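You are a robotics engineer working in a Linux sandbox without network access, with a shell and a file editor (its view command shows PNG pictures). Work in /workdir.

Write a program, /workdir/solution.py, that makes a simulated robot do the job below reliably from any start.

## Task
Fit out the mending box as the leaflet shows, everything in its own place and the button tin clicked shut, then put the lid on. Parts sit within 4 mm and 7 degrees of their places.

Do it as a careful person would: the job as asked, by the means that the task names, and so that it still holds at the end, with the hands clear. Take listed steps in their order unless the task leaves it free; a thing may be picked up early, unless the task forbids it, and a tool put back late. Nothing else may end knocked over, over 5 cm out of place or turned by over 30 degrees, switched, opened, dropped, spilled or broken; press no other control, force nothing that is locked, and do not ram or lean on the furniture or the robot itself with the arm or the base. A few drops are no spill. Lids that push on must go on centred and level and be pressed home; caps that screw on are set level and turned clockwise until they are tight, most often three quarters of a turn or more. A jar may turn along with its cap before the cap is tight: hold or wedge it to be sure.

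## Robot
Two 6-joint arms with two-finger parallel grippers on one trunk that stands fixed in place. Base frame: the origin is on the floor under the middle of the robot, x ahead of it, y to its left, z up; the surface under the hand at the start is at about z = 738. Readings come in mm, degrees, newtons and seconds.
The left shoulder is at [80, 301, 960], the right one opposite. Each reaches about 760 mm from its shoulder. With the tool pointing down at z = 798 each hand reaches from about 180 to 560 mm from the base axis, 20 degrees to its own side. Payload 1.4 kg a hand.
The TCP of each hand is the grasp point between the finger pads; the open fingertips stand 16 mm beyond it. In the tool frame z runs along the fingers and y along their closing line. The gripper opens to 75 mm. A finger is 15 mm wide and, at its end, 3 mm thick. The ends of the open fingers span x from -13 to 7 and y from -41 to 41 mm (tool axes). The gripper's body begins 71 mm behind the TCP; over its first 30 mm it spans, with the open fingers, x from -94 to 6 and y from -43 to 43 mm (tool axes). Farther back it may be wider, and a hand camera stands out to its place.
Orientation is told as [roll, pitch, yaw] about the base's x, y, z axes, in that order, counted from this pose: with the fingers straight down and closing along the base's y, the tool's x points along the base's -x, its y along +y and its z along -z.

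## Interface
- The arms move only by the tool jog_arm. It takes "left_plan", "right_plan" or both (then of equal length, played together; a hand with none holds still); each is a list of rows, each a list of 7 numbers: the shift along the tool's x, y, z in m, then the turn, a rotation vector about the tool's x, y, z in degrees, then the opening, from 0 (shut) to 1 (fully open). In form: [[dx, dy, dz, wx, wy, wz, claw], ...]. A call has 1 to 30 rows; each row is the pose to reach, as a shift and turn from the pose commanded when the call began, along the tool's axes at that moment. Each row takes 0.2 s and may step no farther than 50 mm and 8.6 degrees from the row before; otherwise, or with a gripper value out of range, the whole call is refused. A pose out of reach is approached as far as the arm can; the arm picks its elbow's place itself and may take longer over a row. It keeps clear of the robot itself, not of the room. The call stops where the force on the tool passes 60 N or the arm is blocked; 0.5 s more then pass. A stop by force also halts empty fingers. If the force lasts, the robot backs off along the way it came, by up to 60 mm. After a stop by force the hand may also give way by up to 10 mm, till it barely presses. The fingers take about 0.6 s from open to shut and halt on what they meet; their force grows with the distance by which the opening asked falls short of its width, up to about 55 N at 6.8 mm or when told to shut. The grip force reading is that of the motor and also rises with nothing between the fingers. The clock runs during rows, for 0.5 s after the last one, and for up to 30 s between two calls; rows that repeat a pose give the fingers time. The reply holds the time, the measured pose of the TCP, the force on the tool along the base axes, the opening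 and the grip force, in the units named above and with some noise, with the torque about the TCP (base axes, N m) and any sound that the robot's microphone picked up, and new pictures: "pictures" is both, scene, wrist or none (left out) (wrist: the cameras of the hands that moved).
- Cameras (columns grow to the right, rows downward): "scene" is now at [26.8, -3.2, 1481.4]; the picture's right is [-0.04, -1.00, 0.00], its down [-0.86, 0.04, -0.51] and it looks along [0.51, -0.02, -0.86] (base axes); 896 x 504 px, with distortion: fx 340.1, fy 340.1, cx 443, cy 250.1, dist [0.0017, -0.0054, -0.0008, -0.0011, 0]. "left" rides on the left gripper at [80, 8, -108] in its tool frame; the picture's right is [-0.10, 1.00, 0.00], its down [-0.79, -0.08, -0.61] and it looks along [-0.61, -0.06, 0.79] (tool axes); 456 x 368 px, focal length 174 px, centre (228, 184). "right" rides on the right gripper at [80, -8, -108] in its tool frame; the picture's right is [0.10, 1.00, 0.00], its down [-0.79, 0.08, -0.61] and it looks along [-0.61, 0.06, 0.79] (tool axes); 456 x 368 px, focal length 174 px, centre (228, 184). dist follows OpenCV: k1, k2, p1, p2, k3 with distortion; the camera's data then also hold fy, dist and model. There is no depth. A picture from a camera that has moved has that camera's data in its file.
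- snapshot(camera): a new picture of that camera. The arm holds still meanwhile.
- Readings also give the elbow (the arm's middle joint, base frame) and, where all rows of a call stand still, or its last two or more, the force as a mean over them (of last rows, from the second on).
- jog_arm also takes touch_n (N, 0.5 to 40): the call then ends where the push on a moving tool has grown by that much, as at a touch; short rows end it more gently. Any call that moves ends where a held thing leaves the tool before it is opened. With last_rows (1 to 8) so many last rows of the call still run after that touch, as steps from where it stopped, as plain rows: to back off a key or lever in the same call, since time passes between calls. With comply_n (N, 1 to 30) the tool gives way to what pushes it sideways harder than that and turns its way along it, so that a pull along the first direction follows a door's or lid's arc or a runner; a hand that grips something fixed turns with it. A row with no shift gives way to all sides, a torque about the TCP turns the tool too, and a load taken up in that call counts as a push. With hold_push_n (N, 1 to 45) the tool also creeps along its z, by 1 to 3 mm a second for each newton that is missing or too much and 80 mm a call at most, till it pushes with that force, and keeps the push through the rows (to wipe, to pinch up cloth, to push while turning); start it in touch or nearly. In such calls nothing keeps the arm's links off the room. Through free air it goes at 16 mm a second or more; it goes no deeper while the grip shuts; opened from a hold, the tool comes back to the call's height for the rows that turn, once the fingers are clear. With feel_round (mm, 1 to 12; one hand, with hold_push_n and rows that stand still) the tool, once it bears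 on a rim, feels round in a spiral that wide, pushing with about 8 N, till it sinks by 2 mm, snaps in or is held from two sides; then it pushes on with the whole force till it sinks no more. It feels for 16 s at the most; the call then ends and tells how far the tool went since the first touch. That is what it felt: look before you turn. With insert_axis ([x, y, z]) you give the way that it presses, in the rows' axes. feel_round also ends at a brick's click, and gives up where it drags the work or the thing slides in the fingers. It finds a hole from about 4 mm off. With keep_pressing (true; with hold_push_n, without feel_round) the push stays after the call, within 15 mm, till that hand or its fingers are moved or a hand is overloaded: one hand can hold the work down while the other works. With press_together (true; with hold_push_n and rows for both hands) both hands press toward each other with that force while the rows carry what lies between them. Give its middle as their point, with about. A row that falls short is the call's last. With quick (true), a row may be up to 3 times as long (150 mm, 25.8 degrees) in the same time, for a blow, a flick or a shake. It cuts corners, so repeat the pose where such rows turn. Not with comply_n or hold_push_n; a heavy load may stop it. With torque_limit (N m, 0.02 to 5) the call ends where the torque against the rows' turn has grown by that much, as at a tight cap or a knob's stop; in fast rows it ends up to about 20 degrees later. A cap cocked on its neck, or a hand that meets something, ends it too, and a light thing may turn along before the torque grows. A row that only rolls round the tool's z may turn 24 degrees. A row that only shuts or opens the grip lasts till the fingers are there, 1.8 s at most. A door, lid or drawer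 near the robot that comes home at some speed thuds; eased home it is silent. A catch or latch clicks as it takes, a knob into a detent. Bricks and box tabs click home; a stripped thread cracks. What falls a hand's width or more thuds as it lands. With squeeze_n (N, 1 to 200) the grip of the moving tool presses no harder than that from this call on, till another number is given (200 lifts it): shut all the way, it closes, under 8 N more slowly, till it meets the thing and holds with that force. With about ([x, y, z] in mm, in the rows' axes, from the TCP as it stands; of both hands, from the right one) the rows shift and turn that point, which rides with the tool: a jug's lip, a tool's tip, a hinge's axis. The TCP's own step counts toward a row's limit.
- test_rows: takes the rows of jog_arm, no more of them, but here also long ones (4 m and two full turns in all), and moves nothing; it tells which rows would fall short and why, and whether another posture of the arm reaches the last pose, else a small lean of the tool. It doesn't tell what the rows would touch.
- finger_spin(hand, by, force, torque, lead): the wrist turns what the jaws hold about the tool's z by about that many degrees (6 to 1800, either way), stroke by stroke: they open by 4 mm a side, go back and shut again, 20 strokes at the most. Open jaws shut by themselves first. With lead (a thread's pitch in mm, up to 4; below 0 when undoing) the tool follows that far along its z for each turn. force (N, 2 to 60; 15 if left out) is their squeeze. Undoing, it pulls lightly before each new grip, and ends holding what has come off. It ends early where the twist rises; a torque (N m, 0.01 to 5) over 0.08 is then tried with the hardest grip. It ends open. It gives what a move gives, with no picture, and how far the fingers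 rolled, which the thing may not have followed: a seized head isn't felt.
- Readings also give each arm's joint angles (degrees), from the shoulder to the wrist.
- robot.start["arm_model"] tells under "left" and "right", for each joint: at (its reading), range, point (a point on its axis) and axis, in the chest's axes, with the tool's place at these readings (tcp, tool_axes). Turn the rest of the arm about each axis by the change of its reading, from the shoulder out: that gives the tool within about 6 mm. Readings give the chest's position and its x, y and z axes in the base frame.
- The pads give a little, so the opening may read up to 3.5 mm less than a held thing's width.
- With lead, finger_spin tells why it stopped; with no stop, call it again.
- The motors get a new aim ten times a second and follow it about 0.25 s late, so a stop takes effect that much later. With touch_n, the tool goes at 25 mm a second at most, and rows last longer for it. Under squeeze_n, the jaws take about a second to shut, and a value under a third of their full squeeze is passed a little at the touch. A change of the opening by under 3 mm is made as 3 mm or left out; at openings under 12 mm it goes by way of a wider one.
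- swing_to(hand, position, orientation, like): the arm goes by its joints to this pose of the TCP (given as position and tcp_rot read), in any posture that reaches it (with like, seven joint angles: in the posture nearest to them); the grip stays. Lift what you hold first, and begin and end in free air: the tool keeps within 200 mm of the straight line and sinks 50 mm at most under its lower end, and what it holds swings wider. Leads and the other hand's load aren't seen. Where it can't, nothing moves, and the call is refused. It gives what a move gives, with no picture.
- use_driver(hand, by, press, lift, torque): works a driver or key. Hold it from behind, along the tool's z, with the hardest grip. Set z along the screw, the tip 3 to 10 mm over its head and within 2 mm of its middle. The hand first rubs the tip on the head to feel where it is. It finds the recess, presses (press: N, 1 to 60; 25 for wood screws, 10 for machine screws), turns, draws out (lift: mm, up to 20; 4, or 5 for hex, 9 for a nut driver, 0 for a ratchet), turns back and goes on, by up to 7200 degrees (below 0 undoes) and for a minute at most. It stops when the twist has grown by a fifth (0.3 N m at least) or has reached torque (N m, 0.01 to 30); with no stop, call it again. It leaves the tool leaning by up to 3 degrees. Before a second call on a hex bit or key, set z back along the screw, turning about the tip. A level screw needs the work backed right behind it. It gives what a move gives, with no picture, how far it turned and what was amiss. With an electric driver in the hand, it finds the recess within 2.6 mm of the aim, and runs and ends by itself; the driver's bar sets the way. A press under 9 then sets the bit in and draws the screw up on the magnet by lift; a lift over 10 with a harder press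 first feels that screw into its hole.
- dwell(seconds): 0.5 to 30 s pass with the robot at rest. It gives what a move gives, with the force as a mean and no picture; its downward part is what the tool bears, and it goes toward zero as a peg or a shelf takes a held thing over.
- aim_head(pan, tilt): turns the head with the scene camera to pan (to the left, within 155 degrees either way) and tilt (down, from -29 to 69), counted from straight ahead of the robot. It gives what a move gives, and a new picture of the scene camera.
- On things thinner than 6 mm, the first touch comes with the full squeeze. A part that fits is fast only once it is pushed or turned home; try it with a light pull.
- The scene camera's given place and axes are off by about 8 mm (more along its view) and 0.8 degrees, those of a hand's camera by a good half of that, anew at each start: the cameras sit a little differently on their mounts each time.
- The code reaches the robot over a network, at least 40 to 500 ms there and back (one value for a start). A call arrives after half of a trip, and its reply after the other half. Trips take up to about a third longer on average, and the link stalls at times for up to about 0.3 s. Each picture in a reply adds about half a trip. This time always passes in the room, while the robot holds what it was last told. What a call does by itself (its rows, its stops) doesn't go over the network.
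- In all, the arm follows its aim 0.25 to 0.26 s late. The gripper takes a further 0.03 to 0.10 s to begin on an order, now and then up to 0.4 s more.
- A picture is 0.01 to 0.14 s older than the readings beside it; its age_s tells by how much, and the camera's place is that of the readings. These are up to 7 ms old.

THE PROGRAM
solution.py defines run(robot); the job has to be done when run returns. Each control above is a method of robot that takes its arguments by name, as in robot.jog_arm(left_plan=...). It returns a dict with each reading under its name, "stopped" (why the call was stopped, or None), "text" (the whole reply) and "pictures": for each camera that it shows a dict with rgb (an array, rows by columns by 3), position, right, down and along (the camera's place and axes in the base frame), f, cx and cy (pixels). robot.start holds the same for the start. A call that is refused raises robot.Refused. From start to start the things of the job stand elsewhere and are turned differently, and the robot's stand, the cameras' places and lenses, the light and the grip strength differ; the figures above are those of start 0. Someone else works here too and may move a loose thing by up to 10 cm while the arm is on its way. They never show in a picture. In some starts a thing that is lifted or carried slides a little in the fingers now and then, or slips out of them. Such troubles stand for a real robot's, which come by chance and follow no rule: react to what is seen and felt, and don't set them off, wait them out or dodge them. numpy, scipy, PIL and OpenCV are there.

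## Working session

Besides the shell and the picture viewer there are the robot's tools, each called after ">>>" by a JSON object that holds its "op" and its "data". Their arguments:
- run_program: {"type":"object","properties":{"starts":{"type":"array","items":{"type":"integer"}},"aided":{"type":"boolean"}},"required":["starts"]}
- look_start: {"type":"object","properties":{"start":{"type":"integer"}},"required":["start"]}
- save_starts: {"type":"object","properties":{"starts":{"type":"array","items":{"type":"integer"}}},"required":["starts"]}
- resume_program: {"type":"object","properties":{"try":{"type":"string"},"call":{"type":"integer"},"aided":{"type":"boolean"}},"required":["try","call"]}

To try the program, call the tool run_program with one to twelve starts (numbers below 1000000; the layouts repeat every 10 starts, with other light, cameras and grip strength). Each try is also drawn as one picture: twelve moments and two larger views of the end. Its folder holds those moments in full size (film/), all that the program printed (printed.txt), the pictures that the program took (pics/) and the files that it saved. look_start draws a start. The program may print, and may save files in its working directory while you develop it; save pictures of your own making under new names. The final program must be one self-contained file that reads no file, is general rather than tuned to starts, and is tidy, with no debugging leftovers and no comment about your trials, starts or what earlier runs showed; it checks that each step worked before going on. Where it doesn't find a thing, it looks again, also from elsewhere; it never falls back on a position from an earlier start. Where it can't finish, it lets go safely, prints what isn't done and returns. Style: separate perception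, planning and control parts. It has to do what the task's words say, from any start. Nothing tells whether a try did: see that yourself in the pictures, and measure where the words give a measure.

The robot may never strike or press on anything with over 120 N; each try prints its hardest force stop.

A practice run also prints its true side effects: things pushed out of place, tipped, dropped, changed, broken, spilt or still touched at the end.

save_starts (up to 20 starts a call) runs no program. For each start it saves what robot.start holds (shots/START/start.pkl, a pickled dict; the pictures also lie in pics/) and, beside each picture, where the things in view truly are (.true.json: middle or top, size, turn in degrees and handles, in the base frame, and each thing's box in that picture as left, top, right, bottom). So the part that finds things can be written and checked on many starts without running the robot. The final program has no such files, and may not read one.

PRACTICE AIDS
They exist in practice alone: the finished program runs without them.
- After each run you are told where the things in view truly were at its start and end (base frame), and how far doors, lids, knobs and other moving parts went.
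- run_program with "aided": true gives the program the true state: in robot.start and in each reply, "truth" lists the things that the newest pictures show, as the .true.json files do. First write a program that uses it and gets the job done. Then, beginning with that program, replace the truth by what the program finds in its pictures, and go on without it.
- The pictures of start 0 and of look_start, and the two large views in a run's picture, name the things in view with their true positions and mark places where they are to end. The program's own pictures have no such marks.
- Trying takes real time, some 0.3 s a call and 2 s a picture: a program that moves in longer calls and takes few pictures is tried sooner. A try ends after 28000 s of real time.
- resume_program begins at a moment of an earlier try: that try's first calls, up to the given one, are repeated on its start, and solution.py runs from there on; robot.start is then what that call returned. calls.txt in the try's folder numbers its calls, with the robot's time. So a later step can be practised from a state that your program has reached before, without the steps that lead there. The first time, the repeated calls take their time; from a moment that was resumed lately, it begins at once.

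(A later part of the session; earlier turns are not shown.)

>>> {"op": "run_program", "data": {"starts": [10,12,14,15,16,17,18,19,21,23], "aided": true}}

```text
start 10: the program ran to its end; ended at 2112 s after 1005 calls; force stops 0; side effects: none; picture: runs/030_start10/film.png
truly, at the start (base frame, mm): mending box middle [511.0, 52.0, 765.0], turned -90.0 degrees; long divider middle [469.0, -212.0, 764.0], turned -4.0 degrees; short divider middle [430.0, -156.0, 764.0], turned -4.0 degrees; short divider middle [514.0, -189.0, 764.0], turned -4.0 degrees; mending box lid middle [461.0, -322.0, 775.0], turned -4.0 degrees; white thread reel middle [443.0, 274.0, 768.0], turned -99.0 degrees; yellow thread reel middle [412.0, 274.0, 768.0], turned 169.0 degrees; red thread reel middle [572.0, 525.0, 762.0], turned -126.0 degrees; green thread reel middle [527.0, 378.0, 768.0], turned -91.0 degrees; blue thread reel middle [608.0, 298.0, 768.0], turned -126.0 degrees; black thread reel middle [734.0, 431.0, 762.0], turned 2.0 degrees; gold thimble middle [357.0, 294.0, 752.0], turned -99.0 degrees; silver thimble middle [390.0, 505.0, 746.0], turned 19.0 degrees; green needle case middle [465.0, 287.0, 773.0], turned 120.0 degrees; purple needle case middle [430.0, 497.0, 754.0], turned -175.0 degrees; pin cushion middle [527.0, 442.0, 769.0], turned -91.0 degrees
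truly, at the end (base frame, mm): mending box middle [522.0, 45.0, 765.0], turned -89.0 degrees; long divider middle [541.0, 45.0, 767.0], turned 91.0 degrees; short divider middle [522.0, 88.0, 767.0], turned 1.0 degrees; short divider middle [523.0, 2.0, 767.0], turned 1.0 degrees; mending box lid middle [461.0, -322.0, 775.0], turned -4.0 degrees; white thread reel middle [572.0, 151.0, 772.0], turned 141.0 degrees; yellow thread reel middle [572.0, 111.0, 772.0], turned 87.0 degrees; red thread reel middle [572.0, 65.0, 772.0], turned 55.0 degrees; green thread reel middle [573.0, 25.0, 772.0], turned -105.0 degrees; blue thread reel middle [574.0, -21.0, 772.0], turned -155.0 degrees; black thread reel middle [574.0, -61.0, 772.0], turned -66.0 degrees; gold thimble middle [517.0, 150.0, 786.0], turned -8.0 degrees; silver thimble middle [518.0, 112.0, 786.0], turned 162.0 degrees; green needle case middle [518.0, 63.0, 777.0], turned -164.0 degrees; purple needle case middle [519.0, 25.0, 777.0], turned 79.0 degrees; pin cushion middle [472.0, 131.0, 773.0], turned -172.0 degrees
stopped

start 12: the program ran to its end; ended at 2045 s after 950 calls; force stops 0; side effects: none; picture: runs/030_start12/film.png
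truly, at the start (base frame, mm): mending box middle [531.0, 27.0, 767.0], turned -94.0 degrees; long divider middle [498.0, -239.0, 765.0], turned 0.0 degrees; short divider middle [449.0, -188.0, 765.0], turned 0.0 degrees; short divider middle [546.0, -213.0, 765.0], turned 0.0 degrees; mending box lid middle [498.0, -347.0, 776.0], turned 0.0 degrees; white thread reel middle [583.0, 304.0, 757.0], turned -4.0 degrees; yellow thread reel middle [389.0, 242.0, 770.0], turned -129.0 degrees; red thread reel middle [764.0, 350.0, 764.0], turned -32.0 degrees; green thread reel middle [541.0, 368.0, 770.0], turned -14.0 degrees; blue thread reel middle [682.0, -19.0, 764.0], turned -172.0 degrees; black thread reel middle [735.0, 399.0, 764.0], turned 99.0 degrees; gold thimble middle [322.0, 273.0, 748.0], turned -51.0 degrees; silver thimble middle [400.0, 384.0, 753.0], turned -49.0 degrees; green needle case middle [585.0, 363.0, 775.0], turned -43.0 degrees; purple needle case middle [485.0, 436.0, 775.0], turned -91.0 degrees; pin cushion middle [555.0, 434.0, 771.0], turned -91.0 degrees
truly, at the end (base frame, mm): mending box middle [531.0, 27.0, 767.0], turned -94.0 degrees; long divider middle [549.0, 26.0, 769.0], turned 86.0 degrees; short divider middle [534.0, 69.0, 769.0], turned -4.0 degrees; short divider middle [528.0, -15.0, 769.0], turned -5.0 degrees; mending box lid middle [498.0, -347.0, 776.0], turned 0.0 degrees; white thread reel middle [588.0, 126.0, 773.0], turned -42.0 degrees; yellow thread reel middle [585.0, 88.0, 773.0], turned 121.0 degrees; red thread reel middle [582.0, 43.0, 773.0], turned -98.0 degrees; green thread reel middle [578.0, 4.0, 773.0], turned -79.0 degrees; blue thread reel middle [575.0, -41.0, 773.0], turned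 -147.0 degrees; black thread reel middle [572.0, -80.0, 773.0], turned 17.0 degrees; gold thimble middle [536.0, 129.0, 786.0], turned -120.0 degrees; silver thimble middle [533.0, 93.0, 786.0], turned 88.0 degrees; green needle case middle [530.0, 46.0, 778.0], turned -48.0 degrees; purple needle case middle [527.0, 9.0, 778.0], turned -112.0 degrees; pin cushion middle [489.0, 114.0, 774.0], turned -13.0 degrees
Not done: the box lid is not in its place (slice indices must be integers or None or have an __index__ method).

start 14: the program ran to its end; ended at 1471 s after 613 calls; force stops 0; side effects: none; picture: runs/030_start14/film.png
truly, at the start (base frame, mm): mending box middle [389.0, 184.0, 779.0], turned -80.0 degrees; long divider middle [406.0, -73.0, 776.0], turned 11.0 degrees; short divider middle [348.0, -22.0, 776.0], turned 13.0 degrees; short divider middle [419.0, -39.0, 776.0], turned 11.0 degrees; mending box lid middle [426.0, -197.0, 795.0], turned 11.0 degrees; white thread reel middle [364.0, 389.0, 782.0], turned -80.0 degrees; yellow thread reel middle [254.0, 384.0, 782.0], turned 66.0 degrees; red thread reel middle [387.0, 684.0, 776.0], turned 64.0 degrees; green thread reel middle [339.0, 527.0, 782.0], turned -80.0 degrees; blue thread reel middle [500.0, 467.0, 776.0], turned -9.0 degrees; black thread reel middle [485.0, 691.0, 776.0], turned 16.0 degrees; gold thimble middle [187.0, 346.0, 764.0], turned -77.0 degrees; silver thimble middle [150.0, 527.0, 767.0], turned 135.0 degrees; green needle case middle [278.0, 466.0, 788.0], turned -125.0 degrees; purple needle case middle [248.0, 582.0, 788.0], turned -80.0 degrees; pin cushion middle [326.0, 596.0, 783.0], turned -80.0 degrees
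truly, at the end (base frame, mm): mending box middle [389.0, 184.0, 779.0], turned -80.0 degrees; long divider middle [410.0, 188.0, 781.0], turned -80.0 degrees; short divider middle [398.0, 138.0, 781.0], turned 10.0 degrees; short divider middle [381.0, 231.0, 781.0], turned 10.0 degrees; mending box lid middle [426.0, -197.0, 795.0], turned 11.0 degrees; white thread reel middle [423.0, 308.0, 786.0], turned -174.0 degrees; yellow thread reel middle [431.0, 265.0, 786.0], turned 152.0 degrees; red thread reel middle [440.0, 216.0, 786.0], turned 53.0 degrees; green thread reel middle [448.0, 173.0, 786.0], turned 111.0 degrees; blue thread reel middle [457.0, 123.0, 786.0], turned -163.0 degrees; black thread reel middle [465.0, 80.0, 786.0], turned 162.0 degrees; gold thimble middle [187.0, 346.0, 764.0], turned -77.0 degrees; silver thimble middle [372.0, 256.0, 801.0], turned 100.0 degrees; green needle case middle [383.0, 205.0, 792.0], turned -62.0 degrees; purple needle case middle [391.0, 163.0, 792.0], turned -122.0 degrees; pin cushion middle [326.0, 596.0, 783.0], turned -80.0 degrees
stopped

start 15: the program ran to its end; ended at 2279 s after 1194 calls; force stops 0; side effects: none; picture: runs/030_start15/film.png
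truly, at the start (base frame, mm): mending box middle [478.0, -118.0, 773.0], turned -102.0 degrees; long divider middle [380.0, -354.0, 771.0], turned -14.0 degrees; short divider middle [351.0, -292.0, 771.0], turned -14.0 degrees; short divider middle [427.0, -338.0, 771.0], turned -14.0 degrees; mending box lid middle [355.0, -458.0, 783.0], turned -14.0 degrees; white thread reel middle [532.0, 83.0, 776.0], turned -102.0 degrees; yellow thread reel middle [456.0, 127.0, 776.0], turned 60.0 degrees; red thread reel middle [604.0, 205.0, 776.0], turned 143.0 degrees; green thread reel middle [560.0, 218.0, 776.0], turned -102.0 degrees; blue thread reel middle [632.0, 49.0, 776.0], turned 6.0 degrees; black thread reel middle [801.0, 194.0, 770.0], turned 161.0 degrees; gold thimble middle [386.0, 264.0, 758.0], turned 94.0 degrees; silver thimble middle [392.0, 90.0, 761.0], turned -119.0 degrees; green needle case middle [469.0, 167.0, 782.0], turned -102.0 degrees; purple needle case middle [494.0, 333.0, 782.0], turned -163.0 degrees; pin cushion middle [574.0, 286.0, 777.0], turned -102.0 degrees
truly, at the end (base frame, mm): mending box middle [483.0, -136.0, 773.0], turned -100.0 degrees; long divider middle [504.0, -139.0, 775.0], turned 80.0 degrees; short divider middle [492.0, -90.0, 775.0], turned -10.0 degrees; short divider middle [476.0, -182.0, 775.0], turned -10.0 degrees; mending box lid middle [355.0, -459.0, 783.0], turned -14.0 degrees; white thread reel middle [556.0, -32.0, 780.0], turned -97.0 degrees; yellow thread reel middle [549.0, -76.0, 780.0], turned 65.0 degrees; red thread reel middle [541.0, -124.0, 780.0], turned 165.0 degrees; green thread reel middle [534.0, -167.0, 780.0], turned -141.0 degrees; blue thread reel middle [525.0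, -214.0, 780.0], turned 120.0 degrees; black thread reel middle [518.0, -257.0, 780.0], turned 102.0 degrees; gold thimble middle [500.0, -23.0, 795.0], turned -113.0 degrees; silver thimble middle [493.0, -64.0, 795.0], turned 141.0 degrees; green needle case middle [484.0, -116.0, 786.0], turned -179.0 degrees; purple needle case middle [477.0, -156.0, 786.0], turned -150.0 degrees; pin cushion middle [447.0, -35.0, 781.0], turned -142.0 degrees
stopped

start 16: the program ran to its end; ended at 2586 s after 1067 calls; force stops 0; side effects: none; picture: runs/030_start16/film.png
truly, at the start (base frame, mm): mending box middle [448.0, 4.0, 775.0], turned 172.0 degrees; long divider middle [404.0, -254.0, 774.0], turned -12.0 degrees; short divider middle [369.0, -188.0, 774.0], turned -12.0 degrees; short divider middle [457.0, -237.0, 774.0], turned -12.0 degrees; mending box lid middle [379.0, -371.0, 785.0], turned -12.0 degrees; white thread reel middle [500.0, 180.0, 778.0], turned -102.0 degrees; yellow thread reel middle [455.0, 207.0, 778.0], turned 4.0 degrees; red thread reel middle [797.0, 226.0, 772.0], turned 163.0 degrees; green thread reel middle [527.0, 305.0, 778.0], turned -102.0 degrees; blue thread reel middle [578.0, 211.0, 778.0], turned -136.0 degrees; black thread reel middle [726.0, 417.0, 772.0], turned -145.0 degrees; gold thimble middle [403.0, 361.0, 764.0], turned 176.0 degrees; silver thimble middle [395.0, 414.0, 776.0], turned -64.0 degrees; green needle case middle [443.0, 257.0, 783.0], turned -102.0 degrees; purple needle case middle [469.0, 382.0, 783.0], turned -102.0 degrees; pin cushion middle [540.0, 367.0, 779.0], turned -102.0 degrees
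truly, at the end (base frame, mm): mending box middle [449.0, 4.0, 775.0], turned 172.0 degrees; long divider middle [446.0, -15.0, 777.0], turned -8.0 degrees; short divider middle [491.0, -2.0, 777.0], turned -98.0 degrees; short divider middle [406.0, 9.0, 777.0], turned -98.0 degrees; mending box lid middle [379.0, -371.0, 785.0], turned -12.0 degrees; white thread reel middle [547.0, -61.0, 782.0], turned -154.0 degrees; yellow thread reel middle [508.0, -55.0, 782.0], turned -56.0 degrees; red thread reel middle [461.0, -49.0, 782.0], turned -163.0 degrees; green thread reel middle [422.0, -43.0, 782.0], turned -169.0 degrees; blue thread reel middle [377.0, -37.0, 782.0], turned -144.0 degrees; black thread reel middle [337.0, -32.0, 782.0], turned 177.0 degrees; gold thimble middle [554.0, -7.0, 795.0], turned 178.0 degrees; silver thimble middle [395.0, 414.0, 776.0], turned -64.0 degrees; green needle case middle [468.0, 4.0, 787.0], turned -103.0 degrees; purple needle case middle [430.0, 9.0, 787.0], turned 153.0 degrees; pin cushion middle [540.0, 367.0, 779.0], turned -102.0 degrees
stopped

start 17: the program ran to its end; ended at 1274 s after 575 calls; force stops 0; side effects: mb goods tray is still touched; picture: runs/030_start17/film.png
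truly, at the start (base frame, mm): mending box middle [518.0, 61.0, 772.0], turned -104.0 degrees; long divider middle [405.0, -203.0, 770.0], turned -14.0 degrees; short divider middle [372.0, -136.0, 770.0], turned -14.0 degrees; short divider middle [459.0, -187.0, 770.0], turned -14.0 degrees; mending box lid middle [376.0, -320.0, 781.0], turned -14.0 degrees; white thread reel middle [550.0, 248.0, 775.0], turned -103.0 degrees; yellow thread reel middle [419.0, 261.0, 775.0], turned -87.0 degrees; red thread reel middle [799.0, 323.0, 769.0], turned -134.0 degrees; green thread reel middle [577.0, 371.0, 775.0], turned -102.0 degrees; blue thread reel middle [692.0, 248.0, 769.0], turned 177.0 degrees; black thread reel middle [615.0, 390.0, 762.0], turned -113.0 degrees; gold thimble middle [351.0, 191.0, 752.0], turned 163.0 degrees; silver thimble middle [492.0, 447.0, 758.0], turned -113.0 degrees; green needle case middle [461.0, 324.0, 780.0], turned 27.0 degrees; purple needle case middle [534.0, 330.0, 780.0], turned 1.0 degrees; pin cushion middle [592.0, 433.0, 776.0], turned -103.0 degrees
truly, at the end (base frame, mm): mending box middle [518.0, 61.0, 772.0], turned -104.0 degrees; long divider middle [537.0, 56.0, 774.0], turned 76.0 degrees; short divider middle [509.0, 19.0, 774.0], turned -14.0 degrees; short divider middle [529.0, 102.0, 774.0], turned -14.0 degrees; mending box lid middle [376.0, -320.0, 781.0], turned -14.0 degrees; white thread reel middle [593.0, 151.0, 778.0], turned -148.0 degrees; yellow thread reel middle [583.0, 112.0, 778.0], turned -109.0 degrees; red thread reel middle [798.0, 322.0, 769.0], turned -134.0 degrees; green thread reel middle [562.0, 30.0, 778.0], turned -144.0 degrees; blue thread reel middle [552.0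, -15.0, 778.0], turned 112.0 degrees; black thread reel middle [542.0, -53.0, 778.0], turned -149.0 degrees; gold thimble middle [351.0, 191.0, 752.0], turned 163.0 degrees; green needle case middle [461.0, 324.0, 780.0], turned 27.0 degrees; purple needle case middle [534.0, 330.0, 780.0], turned 1.0 degrees; button tin middle [591.0, 292.0, 772.0], turned -179.0 degrees; tape measure middle [424.0, 341.0, 774.0], turned -103.0 degrees
stopped

start 18: the program ran to its end; ended at 1974 s after 889 calls; force stops 0; side effects: none; picture: runs/030_start18/film.png
truly, at the start (base frame, mm): mending box middle [425.0, 60.0, 774.0], turned -100.0 degrees; long divider middle [354.0, -180.0, 772.0], turned -14.0 degrees; short divider middle [325.0, -114.0, 772.0], turned -14.0 degrees; short divider middle [403.0, -163.0, 772.0], turned -14.0 degrees; mending box lid middle [324.0, -295.0, 783.0], turned -14.0 degrees; white thread reel middle [490.0, 243.0, 776.0], turned -102.0 degrees; yellow thread reel middle [377.0, 264.0, 776.0], turned 78.0 degrees; red thread reel middle [776.0, 454.0, 771.0], turned -166.0 degrees; green thread reel middle [517.0, 368.0, 776.0], turned -102.0 degrees; blue thread reel middle [652.0, 258.0, 771.0], turned 54.0 degrees; black thread reel middle [721.0, 349.0, 771.0], turned 147.0 degrees; gold thimble middle [435.0, 273.0, 762.0], turned -115.0 degrees; silver thimble middle [410.0, 519.0, 754.0], turned -178.0 degrees; green needle case middle [406.0, 321.0, 782.0], turned -176.0 degrees; purple needle case middle [459.0, 445.0, 782.0], turned -102.0 degrees; pin cushion middle [530.0, 430.0, 778.0], turned -102.0 degrees
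truly, at the end (base frame, mm): mending box middle [426.0, 59.0, 774.0], turned -100.0 degrees; long divider middle [445.0, 56.0, 775.0], turned 80.0 degrees; short divider middle [419.0, 17.0, 775.0], turned -10.0 degrees; short divider middle [434.0, 101.0, 775.0], turned -10.0 degrees; mending box lid middle [324.0, -295.0, 783.0], turned -14.0 degrees; white thread reel middle [495.0, 155.0, 780.0], turned -113.0 degrees; yellow thread reel middle [487.0, 115.0, 780.0], turned 1.0 degrees; red thread reel middle [479.0, 71.0, 780.0], turned 72.0 degrees; green thread reel middle [473.0, 31.0, 780.0], turned 160.0 degrees; blue thread reel middle [464.0, -14.0, 780.0], turned -24.0 degrees; black thread reel middle [458.0, -53.0, 780.0], turned 84.0 degrees; gold thimble middle [441.0, 162.0, 794.0], turned -73.0 degrees; silver thimble middle [434.0, 125.0, 794.0], turned 65.0 degrees; green needle case middle [426.0, 79.0, 785.0], turned 174.0 degrees; purple needle case middle [420.0, 41.0, 785.0], turned -112.0 degrees; pin cushion middle [393.0, 152.0, 781.0], turned -134.0 degrees
stopped

start 19: the program ran to its end; ended at 2084 s after 1010 calls; force stops 0; side effects: none; picture: runs/030_start19/film.png
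truly, at the start (base frame, mm): mending box middle [539.0, 122.0, 770.0], turned 11.0 degrees; long divider middle [570.0, -145.0, 768.0], turned 11.0 degrees; short divider middle [512.0, -100.0, 768.0], turned 11.0 degrees; short divider middle [612.0, -109.0, 768.0], turned 11.0 degrees; mending box lid middle [591.0, -252.0, 780.0], turned 11.0 degrees; white thread reel middle [452.0, 326.0, 773.0], turned -157.0 degrees; yellow thread reel middle [372.0, 382.0, 773.0], turned -37.0 degrees; red thread reel middle [720.0, 567.0, 767.0], turned 147.0 degrees; green thread reel middle [530.0, 451.0, 773.0], turned -93.0 degrees; blue thread reel middle [577.0, 318.0, 773.0], turned -59.0 degrees; black thread reel middle [538.0, 590.0, 767.0], turned 102.0 degrees; gold thimble middle [335.0, 309.0, 755.0], turned 87.0 degrees; silver thimble middle [399.0, 562.0, 757.0], turned 114.0 degrees; green needle case middle [429.0, 370.0, 779.0], turned 169.0 degrees; purple needle case middle [475.0, 522.0, 779.0], turned 121.0 degrees; pin cushion middle [534.0, 522.0, 775.0], turned -93.0 degrees
truly, at the end (base frame, mm): mending box middle [539.0, 122.0, 770.0], turned 11.0 degrees; long divider middle [535.0, 143.0, 772.0], turned 11.0 degrees; short divider middle [492.0, 113.0, 772.0], turned 101.0 degrees; short divider middle [586.0, 131.0, 772.0], turned 101.0 degrees; mending box lid middle [591.0, -252.0, 780.0], turned 11.0 degrees; white thread reel middle [412.0, 155.0, 777.0], turned -100.0 degrees; yellow thread reel middle [456.0, 163.0, 777.0], turned -3.0 degrees; red thread reel middle [507.0, 173.0, 777.0], turned 80.0 degrees; green thread reel middle [550.0, 181.0, 777.0], turned -158.0 degrees; blue thread reel middle [600.0, 191.0,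 777.0], turned -55.0 degrees; black thread reel middle [644.0, 199.0, 777.0], turned 29.0 degrees; gold thimble middle [424.0, 95.0, 792.0], turned 11.0 degrees; silver thimble middle [466.0, 105.0, 792.0], turned 7.0 degrees; green needle case middle [519.0, 114.0, 783.0], turned 74.0 degrees; purple needle case middle [560.0, 122.0, 783.0], turned 35.0 degrees; pin cushion middle [455.0, 50.0, 779.0], turned 172.0 degrees
Not done: the box lid is not in its place (slice indices must be integers or None or have an __index__ method).

start 21: the program ran to its end; ended at 2241 s after 1029 calls; force stops 0; side effects: none; picture: runs/030_start21/film.png
truly, at the start (base frame, mm): mending box middle [530.0, 41.0, 764.0], turned -98.0 degrees; long divider middle [496.0, -216.0, 761.0], turned -7.0 degrees; short divider middle [459.0, -159.0, 761.0], turned -7.0 degrees; short divider middle [541.0, -195.0, 761.0], turned -7.0 degrees; mending box lid middle [483.0, -317.0, 773.0], turned -7.0 degrees; white thread reel middle [586.0, 244.0, 767.0], turned -43.0 degrees; yellow thread reel middle [511.0, 259.0, 767.0], turned -13.0 degrees; red thread reel middle [652.0, 427.0, 767.0], turned -59.0 degrees; green thread reel middle [569.0, 389.0, 767.0], turned -97.0 degrees; blue thread reel middle [628.0, 247.0, 767.0], turned -97.0 degrees; black thread reel middle [807.0, 378.0, 761.0], turned 119.0 degrees; gold thimble middle [372.0, 260.0, 752.0], turned -169.0 degrees; silver thimble middle [453.0, 439.0, 749.0], turned -140.0 degrees; green needle case middle [508.0, 320.0, 772.0], turned -81.0 degrees; purple needle case middle [501.0, 464.0, 772.0], turned -97.0 degrees; pin cushion middle [577.0, 455.0, 768.0], turned -97.0 degrees
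truly, at the end (base frame, mm): mending box middle [530.0, 41.0, 764.0], turned -98.0 degrees; long divider middle [550.0, 38.0, 766.0], turned 82.0 degrees; short divider middle [524.0, -4.0, 766.0], turned -8.0 degrees; short divider middle [537.0, 85.0, 766.0], turned -8.0 degrees; mending box lid middle [483.0, -317.0, 773.0], turned -7.0 degrees; white thread reel middle [599.0, 143.0, 771.0], turned -43.0 degrees; yellow thread reel middle [593.0, 101.0, 771.0], turned -62.0 degrees; red thread reel middle [586.0, 54.0, 771.0], turned -97.0 degrees; green thread reel middle [580.0, 12.0, 771.0], turned -89.0 degrees; blue thread reel middle [573.0, -35.0, 771.0], turned -165.0 degrees; black thread reel middle [567.0, -76.0, 771.0], turned 133.0 degrees; gold thimble middle [543.0, 149.0, 785.0], turned -147.0 degrees; silver thimble middle [538.0, 110.0, 785.0], turned 159.0 degrees; green needle case middle [531.0, 61.0, 776.0], turned -110.0 degrees; purple needle case middle [525.0, 21.0, 776.0], turned -127.0 degrees; pin cushion middle [493.0, 137.0, 772.0], turned -66.0 degrees
stopped

start 23: the program ran to its end; ended at 1992 s after 927 calls; force stops 0; side effects: none; picture: runs/030_start23/film.png
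truly, at the start (base frame, mm): mending box middle [407.0, 14.0, 772.0], turned -109.0 degrees; long divider middle [347.0, -236.0, 770.0], turned -16.0 degrees; short divider middle [319.0, -171.0, 770.0], turned -16.0 degrees; short divider middle [398.0, -222.0, 770.0], turned -16.0 degrees; mending box lid middle [315.0, -347.0, 781.0], turned -16.0 degrees; white thread reel middle [489.0, 215.0, 775.0], turned -105.0 degrees; yellow thread reel middle [439.0, 221.0, 775.0], turned -150.0 degrees; red thread reel middle [688.0, 293.0, 769.0], turned 36.0 degrees; green thread reel middle [524.0, 346.0, 775.0], turned -105.0 degrees; blue thread reel middle [591.0, 238.0, 775.0], turned 166.0 degrees; black thread reel middle [788.0, 337.0, 769.0], turned 4.0 degrees; gold thimble middle [382.0, 233.0, 758.0], turned 164.0 degrees; silver thimble middle [428.0, 469.0, 760.0], turned 7.0 degrees; green needle case middle [427.0, 325.0, 781.0], turned 15.0 degrees; purple needle case middle [490.0, 456.0, 781.0], turned -76.0 degrees; pin cushion middle [541.0, 411.0, 776.0], turned -105.0 degrees
truly, at the end (base frame, mm): mending box middle [408.0, 14.0, 772.0], turned -109.0 degrees; long divider middle [427.0, 8.0, 774.0], turned 71.0 degrees; short divider middle [423.0, 57.0, 774.0], turned -19.0 degrees; short divider middle [392.0, -29.0, 774.0], turned -20.0 degrees; mending box lid middle [315.0, -347.0, 781.0], turned -16.0 degrees; white thread reel middle [495.0, 103.0, 779.0], turned -117.0 degrees; yellow thread reel middle [481.0, 62.0, 779.0], turned 116.0 degrees; red thread reel middle [466.0, 16.0, 779.0], turned -51.0 degrees; green thread reel middle [450.0, -24.0, 779.0], turned 86.0 degrees; blue thread reel middle [435.0, -70.0,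 779.0], turned 80.0 degrees; black thread reel middle [421.0, -110.0, 779.0], turned 22.0 degrees; gold thimble middle [442.0, 119.0, 794.0], turned 86.0 degrees; silver thimble middle [427.0, 82.0, 794.0], turned -54.0 degrees; green needle case middle [412.0, 34.0, 785.0], turned 3.0 degrees; purple needle case middle [398.0, -4.0, 785.0], turned -117.0 degrees; pin cushion middle [388.0, 117.0, 781.0], turned -176.0 degrees
Not done: the box lid is not in its place (slice indices must be integers or None or have an __index__ method).
```

```bash
cd /workdir && cat dev/mis.sh; dev/mis.sh 030 | cut -c1-170 | head -120; grep -A25 Traceback runs/030_start12/log.txt | head -40
```

```text
#!/bin/bash
for d in /workdir/runs/$1_*; do echo "== $(basename $d)"; awk '/ATTEMPT/{sub(/.*ATTEMPT /,"");sub(/ [0-9.]+ real.*/,"");p=$0} /MISHAP/{n=$1;sub(/.*MISHAP /,"");k=p": "$0; if(k==last){printf " %s",n} else {printf "%s%s @%s",(last?"\n":""),k,n}; last=k} /END/{e=$0;sub(/.*END /,"",e);c=gsub(/'"'"'/,"",e)/2;if(c>4)sub(/\[.*\]/,c" left",e);printf "%s%s\n",(last?"\n":""),e} /Error/{print}' $d/log.txt; done
== 030_start10
tape measure: bring it slipped out of the fingers @791
box lid: pick slice indices must be integers or None or have an __index__ method @871TypeError: slice indices must be integers or None or have an __index__ method
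 885TypeError: slice indices must be integers or None or have an __index__ method
 902TypeError: slice indices must be integers or None or have an __index__ method
 939TypeError: slice indices must be integers or None or have an __index__ method
 966TypeError: slice indices must be integers or None or have an __index__ method
 1005TypeError: slice indices must be integers or None or have an __index__ method

[box lid] real 2398 cpu 310
== 030_start12
box lid: pick slice indices must be integers or None or have an __index__ method @787TypeError: slice indices must be integers or None or have an __index__ method
 799TypeError: slice indices must be integers or None or have an __index__ method
 812TypeError: slice indices must be integers or None or have an __index__ method
 836TypeError: slice indices must be integers or None or have an __index__ method
 866TypeError: slice indices must be integers or None or have an __index__ method
 903TypeError: slice indices must be integers or None or have an __index__ method
 946TypeError: slice indices must be integers or None or have an __index__ method

[box lid] real 2218 cpu 293
== 030_start14
gold thimble: find the arm met something on its way @478 533 534
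gold thimble: take the fingers did not get round it @588
gold thimble: hover the arm met something on its way @606
gold thimble: find the arm met something on its way @607 613
7 left real 1705 cpu 237
== 030_start15
black reel: insert it does not go into its holder @622
box lid: pick slice indices must be integers or None or have an __index__ method @1064TypeError: slice indices must be integers or None or have an __index__ method
 1079TypeError: slice indices must be integers or None or have an __index__ method
 1100TypeError: slice indices must be integers or None or have an __index__ method
 1124TypeError: slice indices must be integers or None or have an __index__ method
 1160TypeError: slice indices must be integers or None or have an __index__ method
 1194TypeError: slice indices must be integers or None or have an __index__ method

[box lid] real 3076 cpu 304
== 030_start16
silver thimble: find it was not found @608 684 767 846 920 993 1067
7 left real 2576 cpu 338
== 030_start17
red reel: hover no hand can get it to its place @427
red reel: take it is no longer where it was @442
red reel: hover no hand can get it to its place @454
red reel: hover it is no longer where it was @464
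red reel: hover no hand can get it to its place @476
red reel: take it is no longer where it was @516 575
11 left real 1577 cpu 232
== 030_start18
silver thimble: hover no hand can get it to its place @532 545
tin lid: take the fingers did not get round it @693
box lid: pick slice indices must be integers or None or have an __index__ method @807TypeError: slice indices must be integers or None or have an __index__ method
 832TypeError: slice indices must be integers or None or have an __index__ method
 855TypeError: slice indices must be integers or None or have an __index__ method
 889TypeError: slice indices must be integers or None or have an __index__ method

[box lid] real 2244 cpu 292
== 030_start19
box lid: pick slice indices must be integers or None or have an __index__ method @789TypeError: slice indices must be integers or None or have an __index__ method
 798TypeError: slice indices must be integers or None or have an __index__ method
 827TypeError: slice indices must be integers or None or have an __index__ method
 854TypeError: slice indices must be integers or None or have an __index__ method
 892TypeError: slice indices must be integers or None or have an __index__ method
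 938TypeError: slice indices must be integers or None or have an __index__ method
 1005TypeError: slice indices must be integers or None or have an __index__ method

[box lid] real 2291 cpu 319
== 030_start21
short divider 1: dip it has shifted in the fingers by more than the arm can make up for @118
gold thimble: hover no hand can get it to its place @617 642 688
pin cushion: advance it does not sit in its place @804
box lid: pick slice indices must be integers or None or have an __index__ method @1010TypeError: slice indices must be integers or None or have an __index__ method

box lid: advance the box is not ready for it @1029
[silver thimble, box lid] real 2534 cpu 314
== 030_start23
box lid: pick slice indices must be integers or None or have an __index__ method @748TypeError: slice indices must be integers or None or have an __index__ method
 762TypeError: slice indices must be integers or None or have an __index__ method
 777TypeError: slice indices must be integers or None or have an __index__ method
 808TypeError: slice indices must be integers or None or have an __index__ method
 844TypeError: slice indices must be integers or None or have an __index__ method
 883TypeError: slice indices must be integers or None or have an __index__ method
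 923TypeError: slice indices must be integers or None or have an __index__ method

[box lid] real 2223 cpu 281
Traceback (most recent call last):
  File "solution.py", line 2683, in g
    try: r=f(s,*a,**k)
           ~^^^^^^^^^^
  File "solution.py", line 1926, in pick
    taking, stations = self.costs_at(part, start) + grips.flaws, [seat][aside:]
                                                                 ~~~~~~^^^^^^^^
TypeError: slice indices must be integers or None or have an __index__ method
 787  1530s   > recover
 787  1530s  ATTEMPT box lid 1.0 real 1816 cpu 224
 787  1530s   > advance
 787  1530s    > inspect
 787  1530s     viewpoint left cost 5.5 [545.  32. 884.] tilt 45 [0.1s]
 787  1530s     viewpoint right cost 5.7 [557. -27. 862.] tilt 19 [0.2s]
 788  1536s     . jog l 24  [538.0, 46.6, 889.6] F [-2.1, 0.9, 0.4] w 75.0 
 789  1537s     . jog l 1  [541.9, 29.8, 886.0] F [-0.2, 0.5, 1.3] w 75.0 
 790  1538s     . jog l 1 {'pictures': 'wrist'} [541.9, 29.9, 886.1] F [-0.9, 1.0, 0.8] w 75.0 
 790  1538s     register left agr 0.60 surprise 5.3 box [532.9  28.2 739.4 -94.2] scale 0.933 [0.1s]
 790  1538s     viewpoint left cost 6.4 [552.  44. 866.] tilt 24 [0.2s]
 790  1538s     viewpoint right cost 6.1 [467.  12. 852.] tilt 34 [0.2s]
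 790  1538s     path right room -71 [0.0s]
 791  1542s     . jog l 13  [341.0, 213.3, 976.2] F [-0.8, -0.2, -0.3] w 75.0 
 792  1546s     . jog l 17  [336.6, 320.6, 974.6] F [0.6, 0.0, 0.3] w 75.0 
 793  1551s     . jog r 18  [466.9, 9.8, 851.9] F [-2.5, -1.6, -0.7] w 75.0 
 794  1551s     . jog r 1 {'pictures': 'wrist'} [467.1, 9.8, 852.3] F [-0.9, -1.2, 1.1] w 75.0 
 794  1551s     register right agr 0.68 surprise 7.0 box [532.8  28.2 739.4 -94.3] scale 0.933 [0.1s]
--
Traceback (most recent call last):
  File "solution.py", line 2683, in g
    try: r=f(s,*a,**k)
           ~^^^^^^^^^^
  File "solution.py", line 1926, in pick
    taking, stations = self.costs_at(part, start) + grips.flaws, [seat][aside:]
                                                                 ~~~~~~^^^^^^^^
TypeError: slice indices must be integers or None or have an __index__ method
 799  1570s   > recover
 799  1570s  ATTEMPT box lid 2.0 real 1846 cpu 230
 799  1570s   > advance
 799  1570s    > inspect
 799  1570s     viewpoint left cost 5.2 [525.  18. 868.] tilt 34 [0.2s]
```

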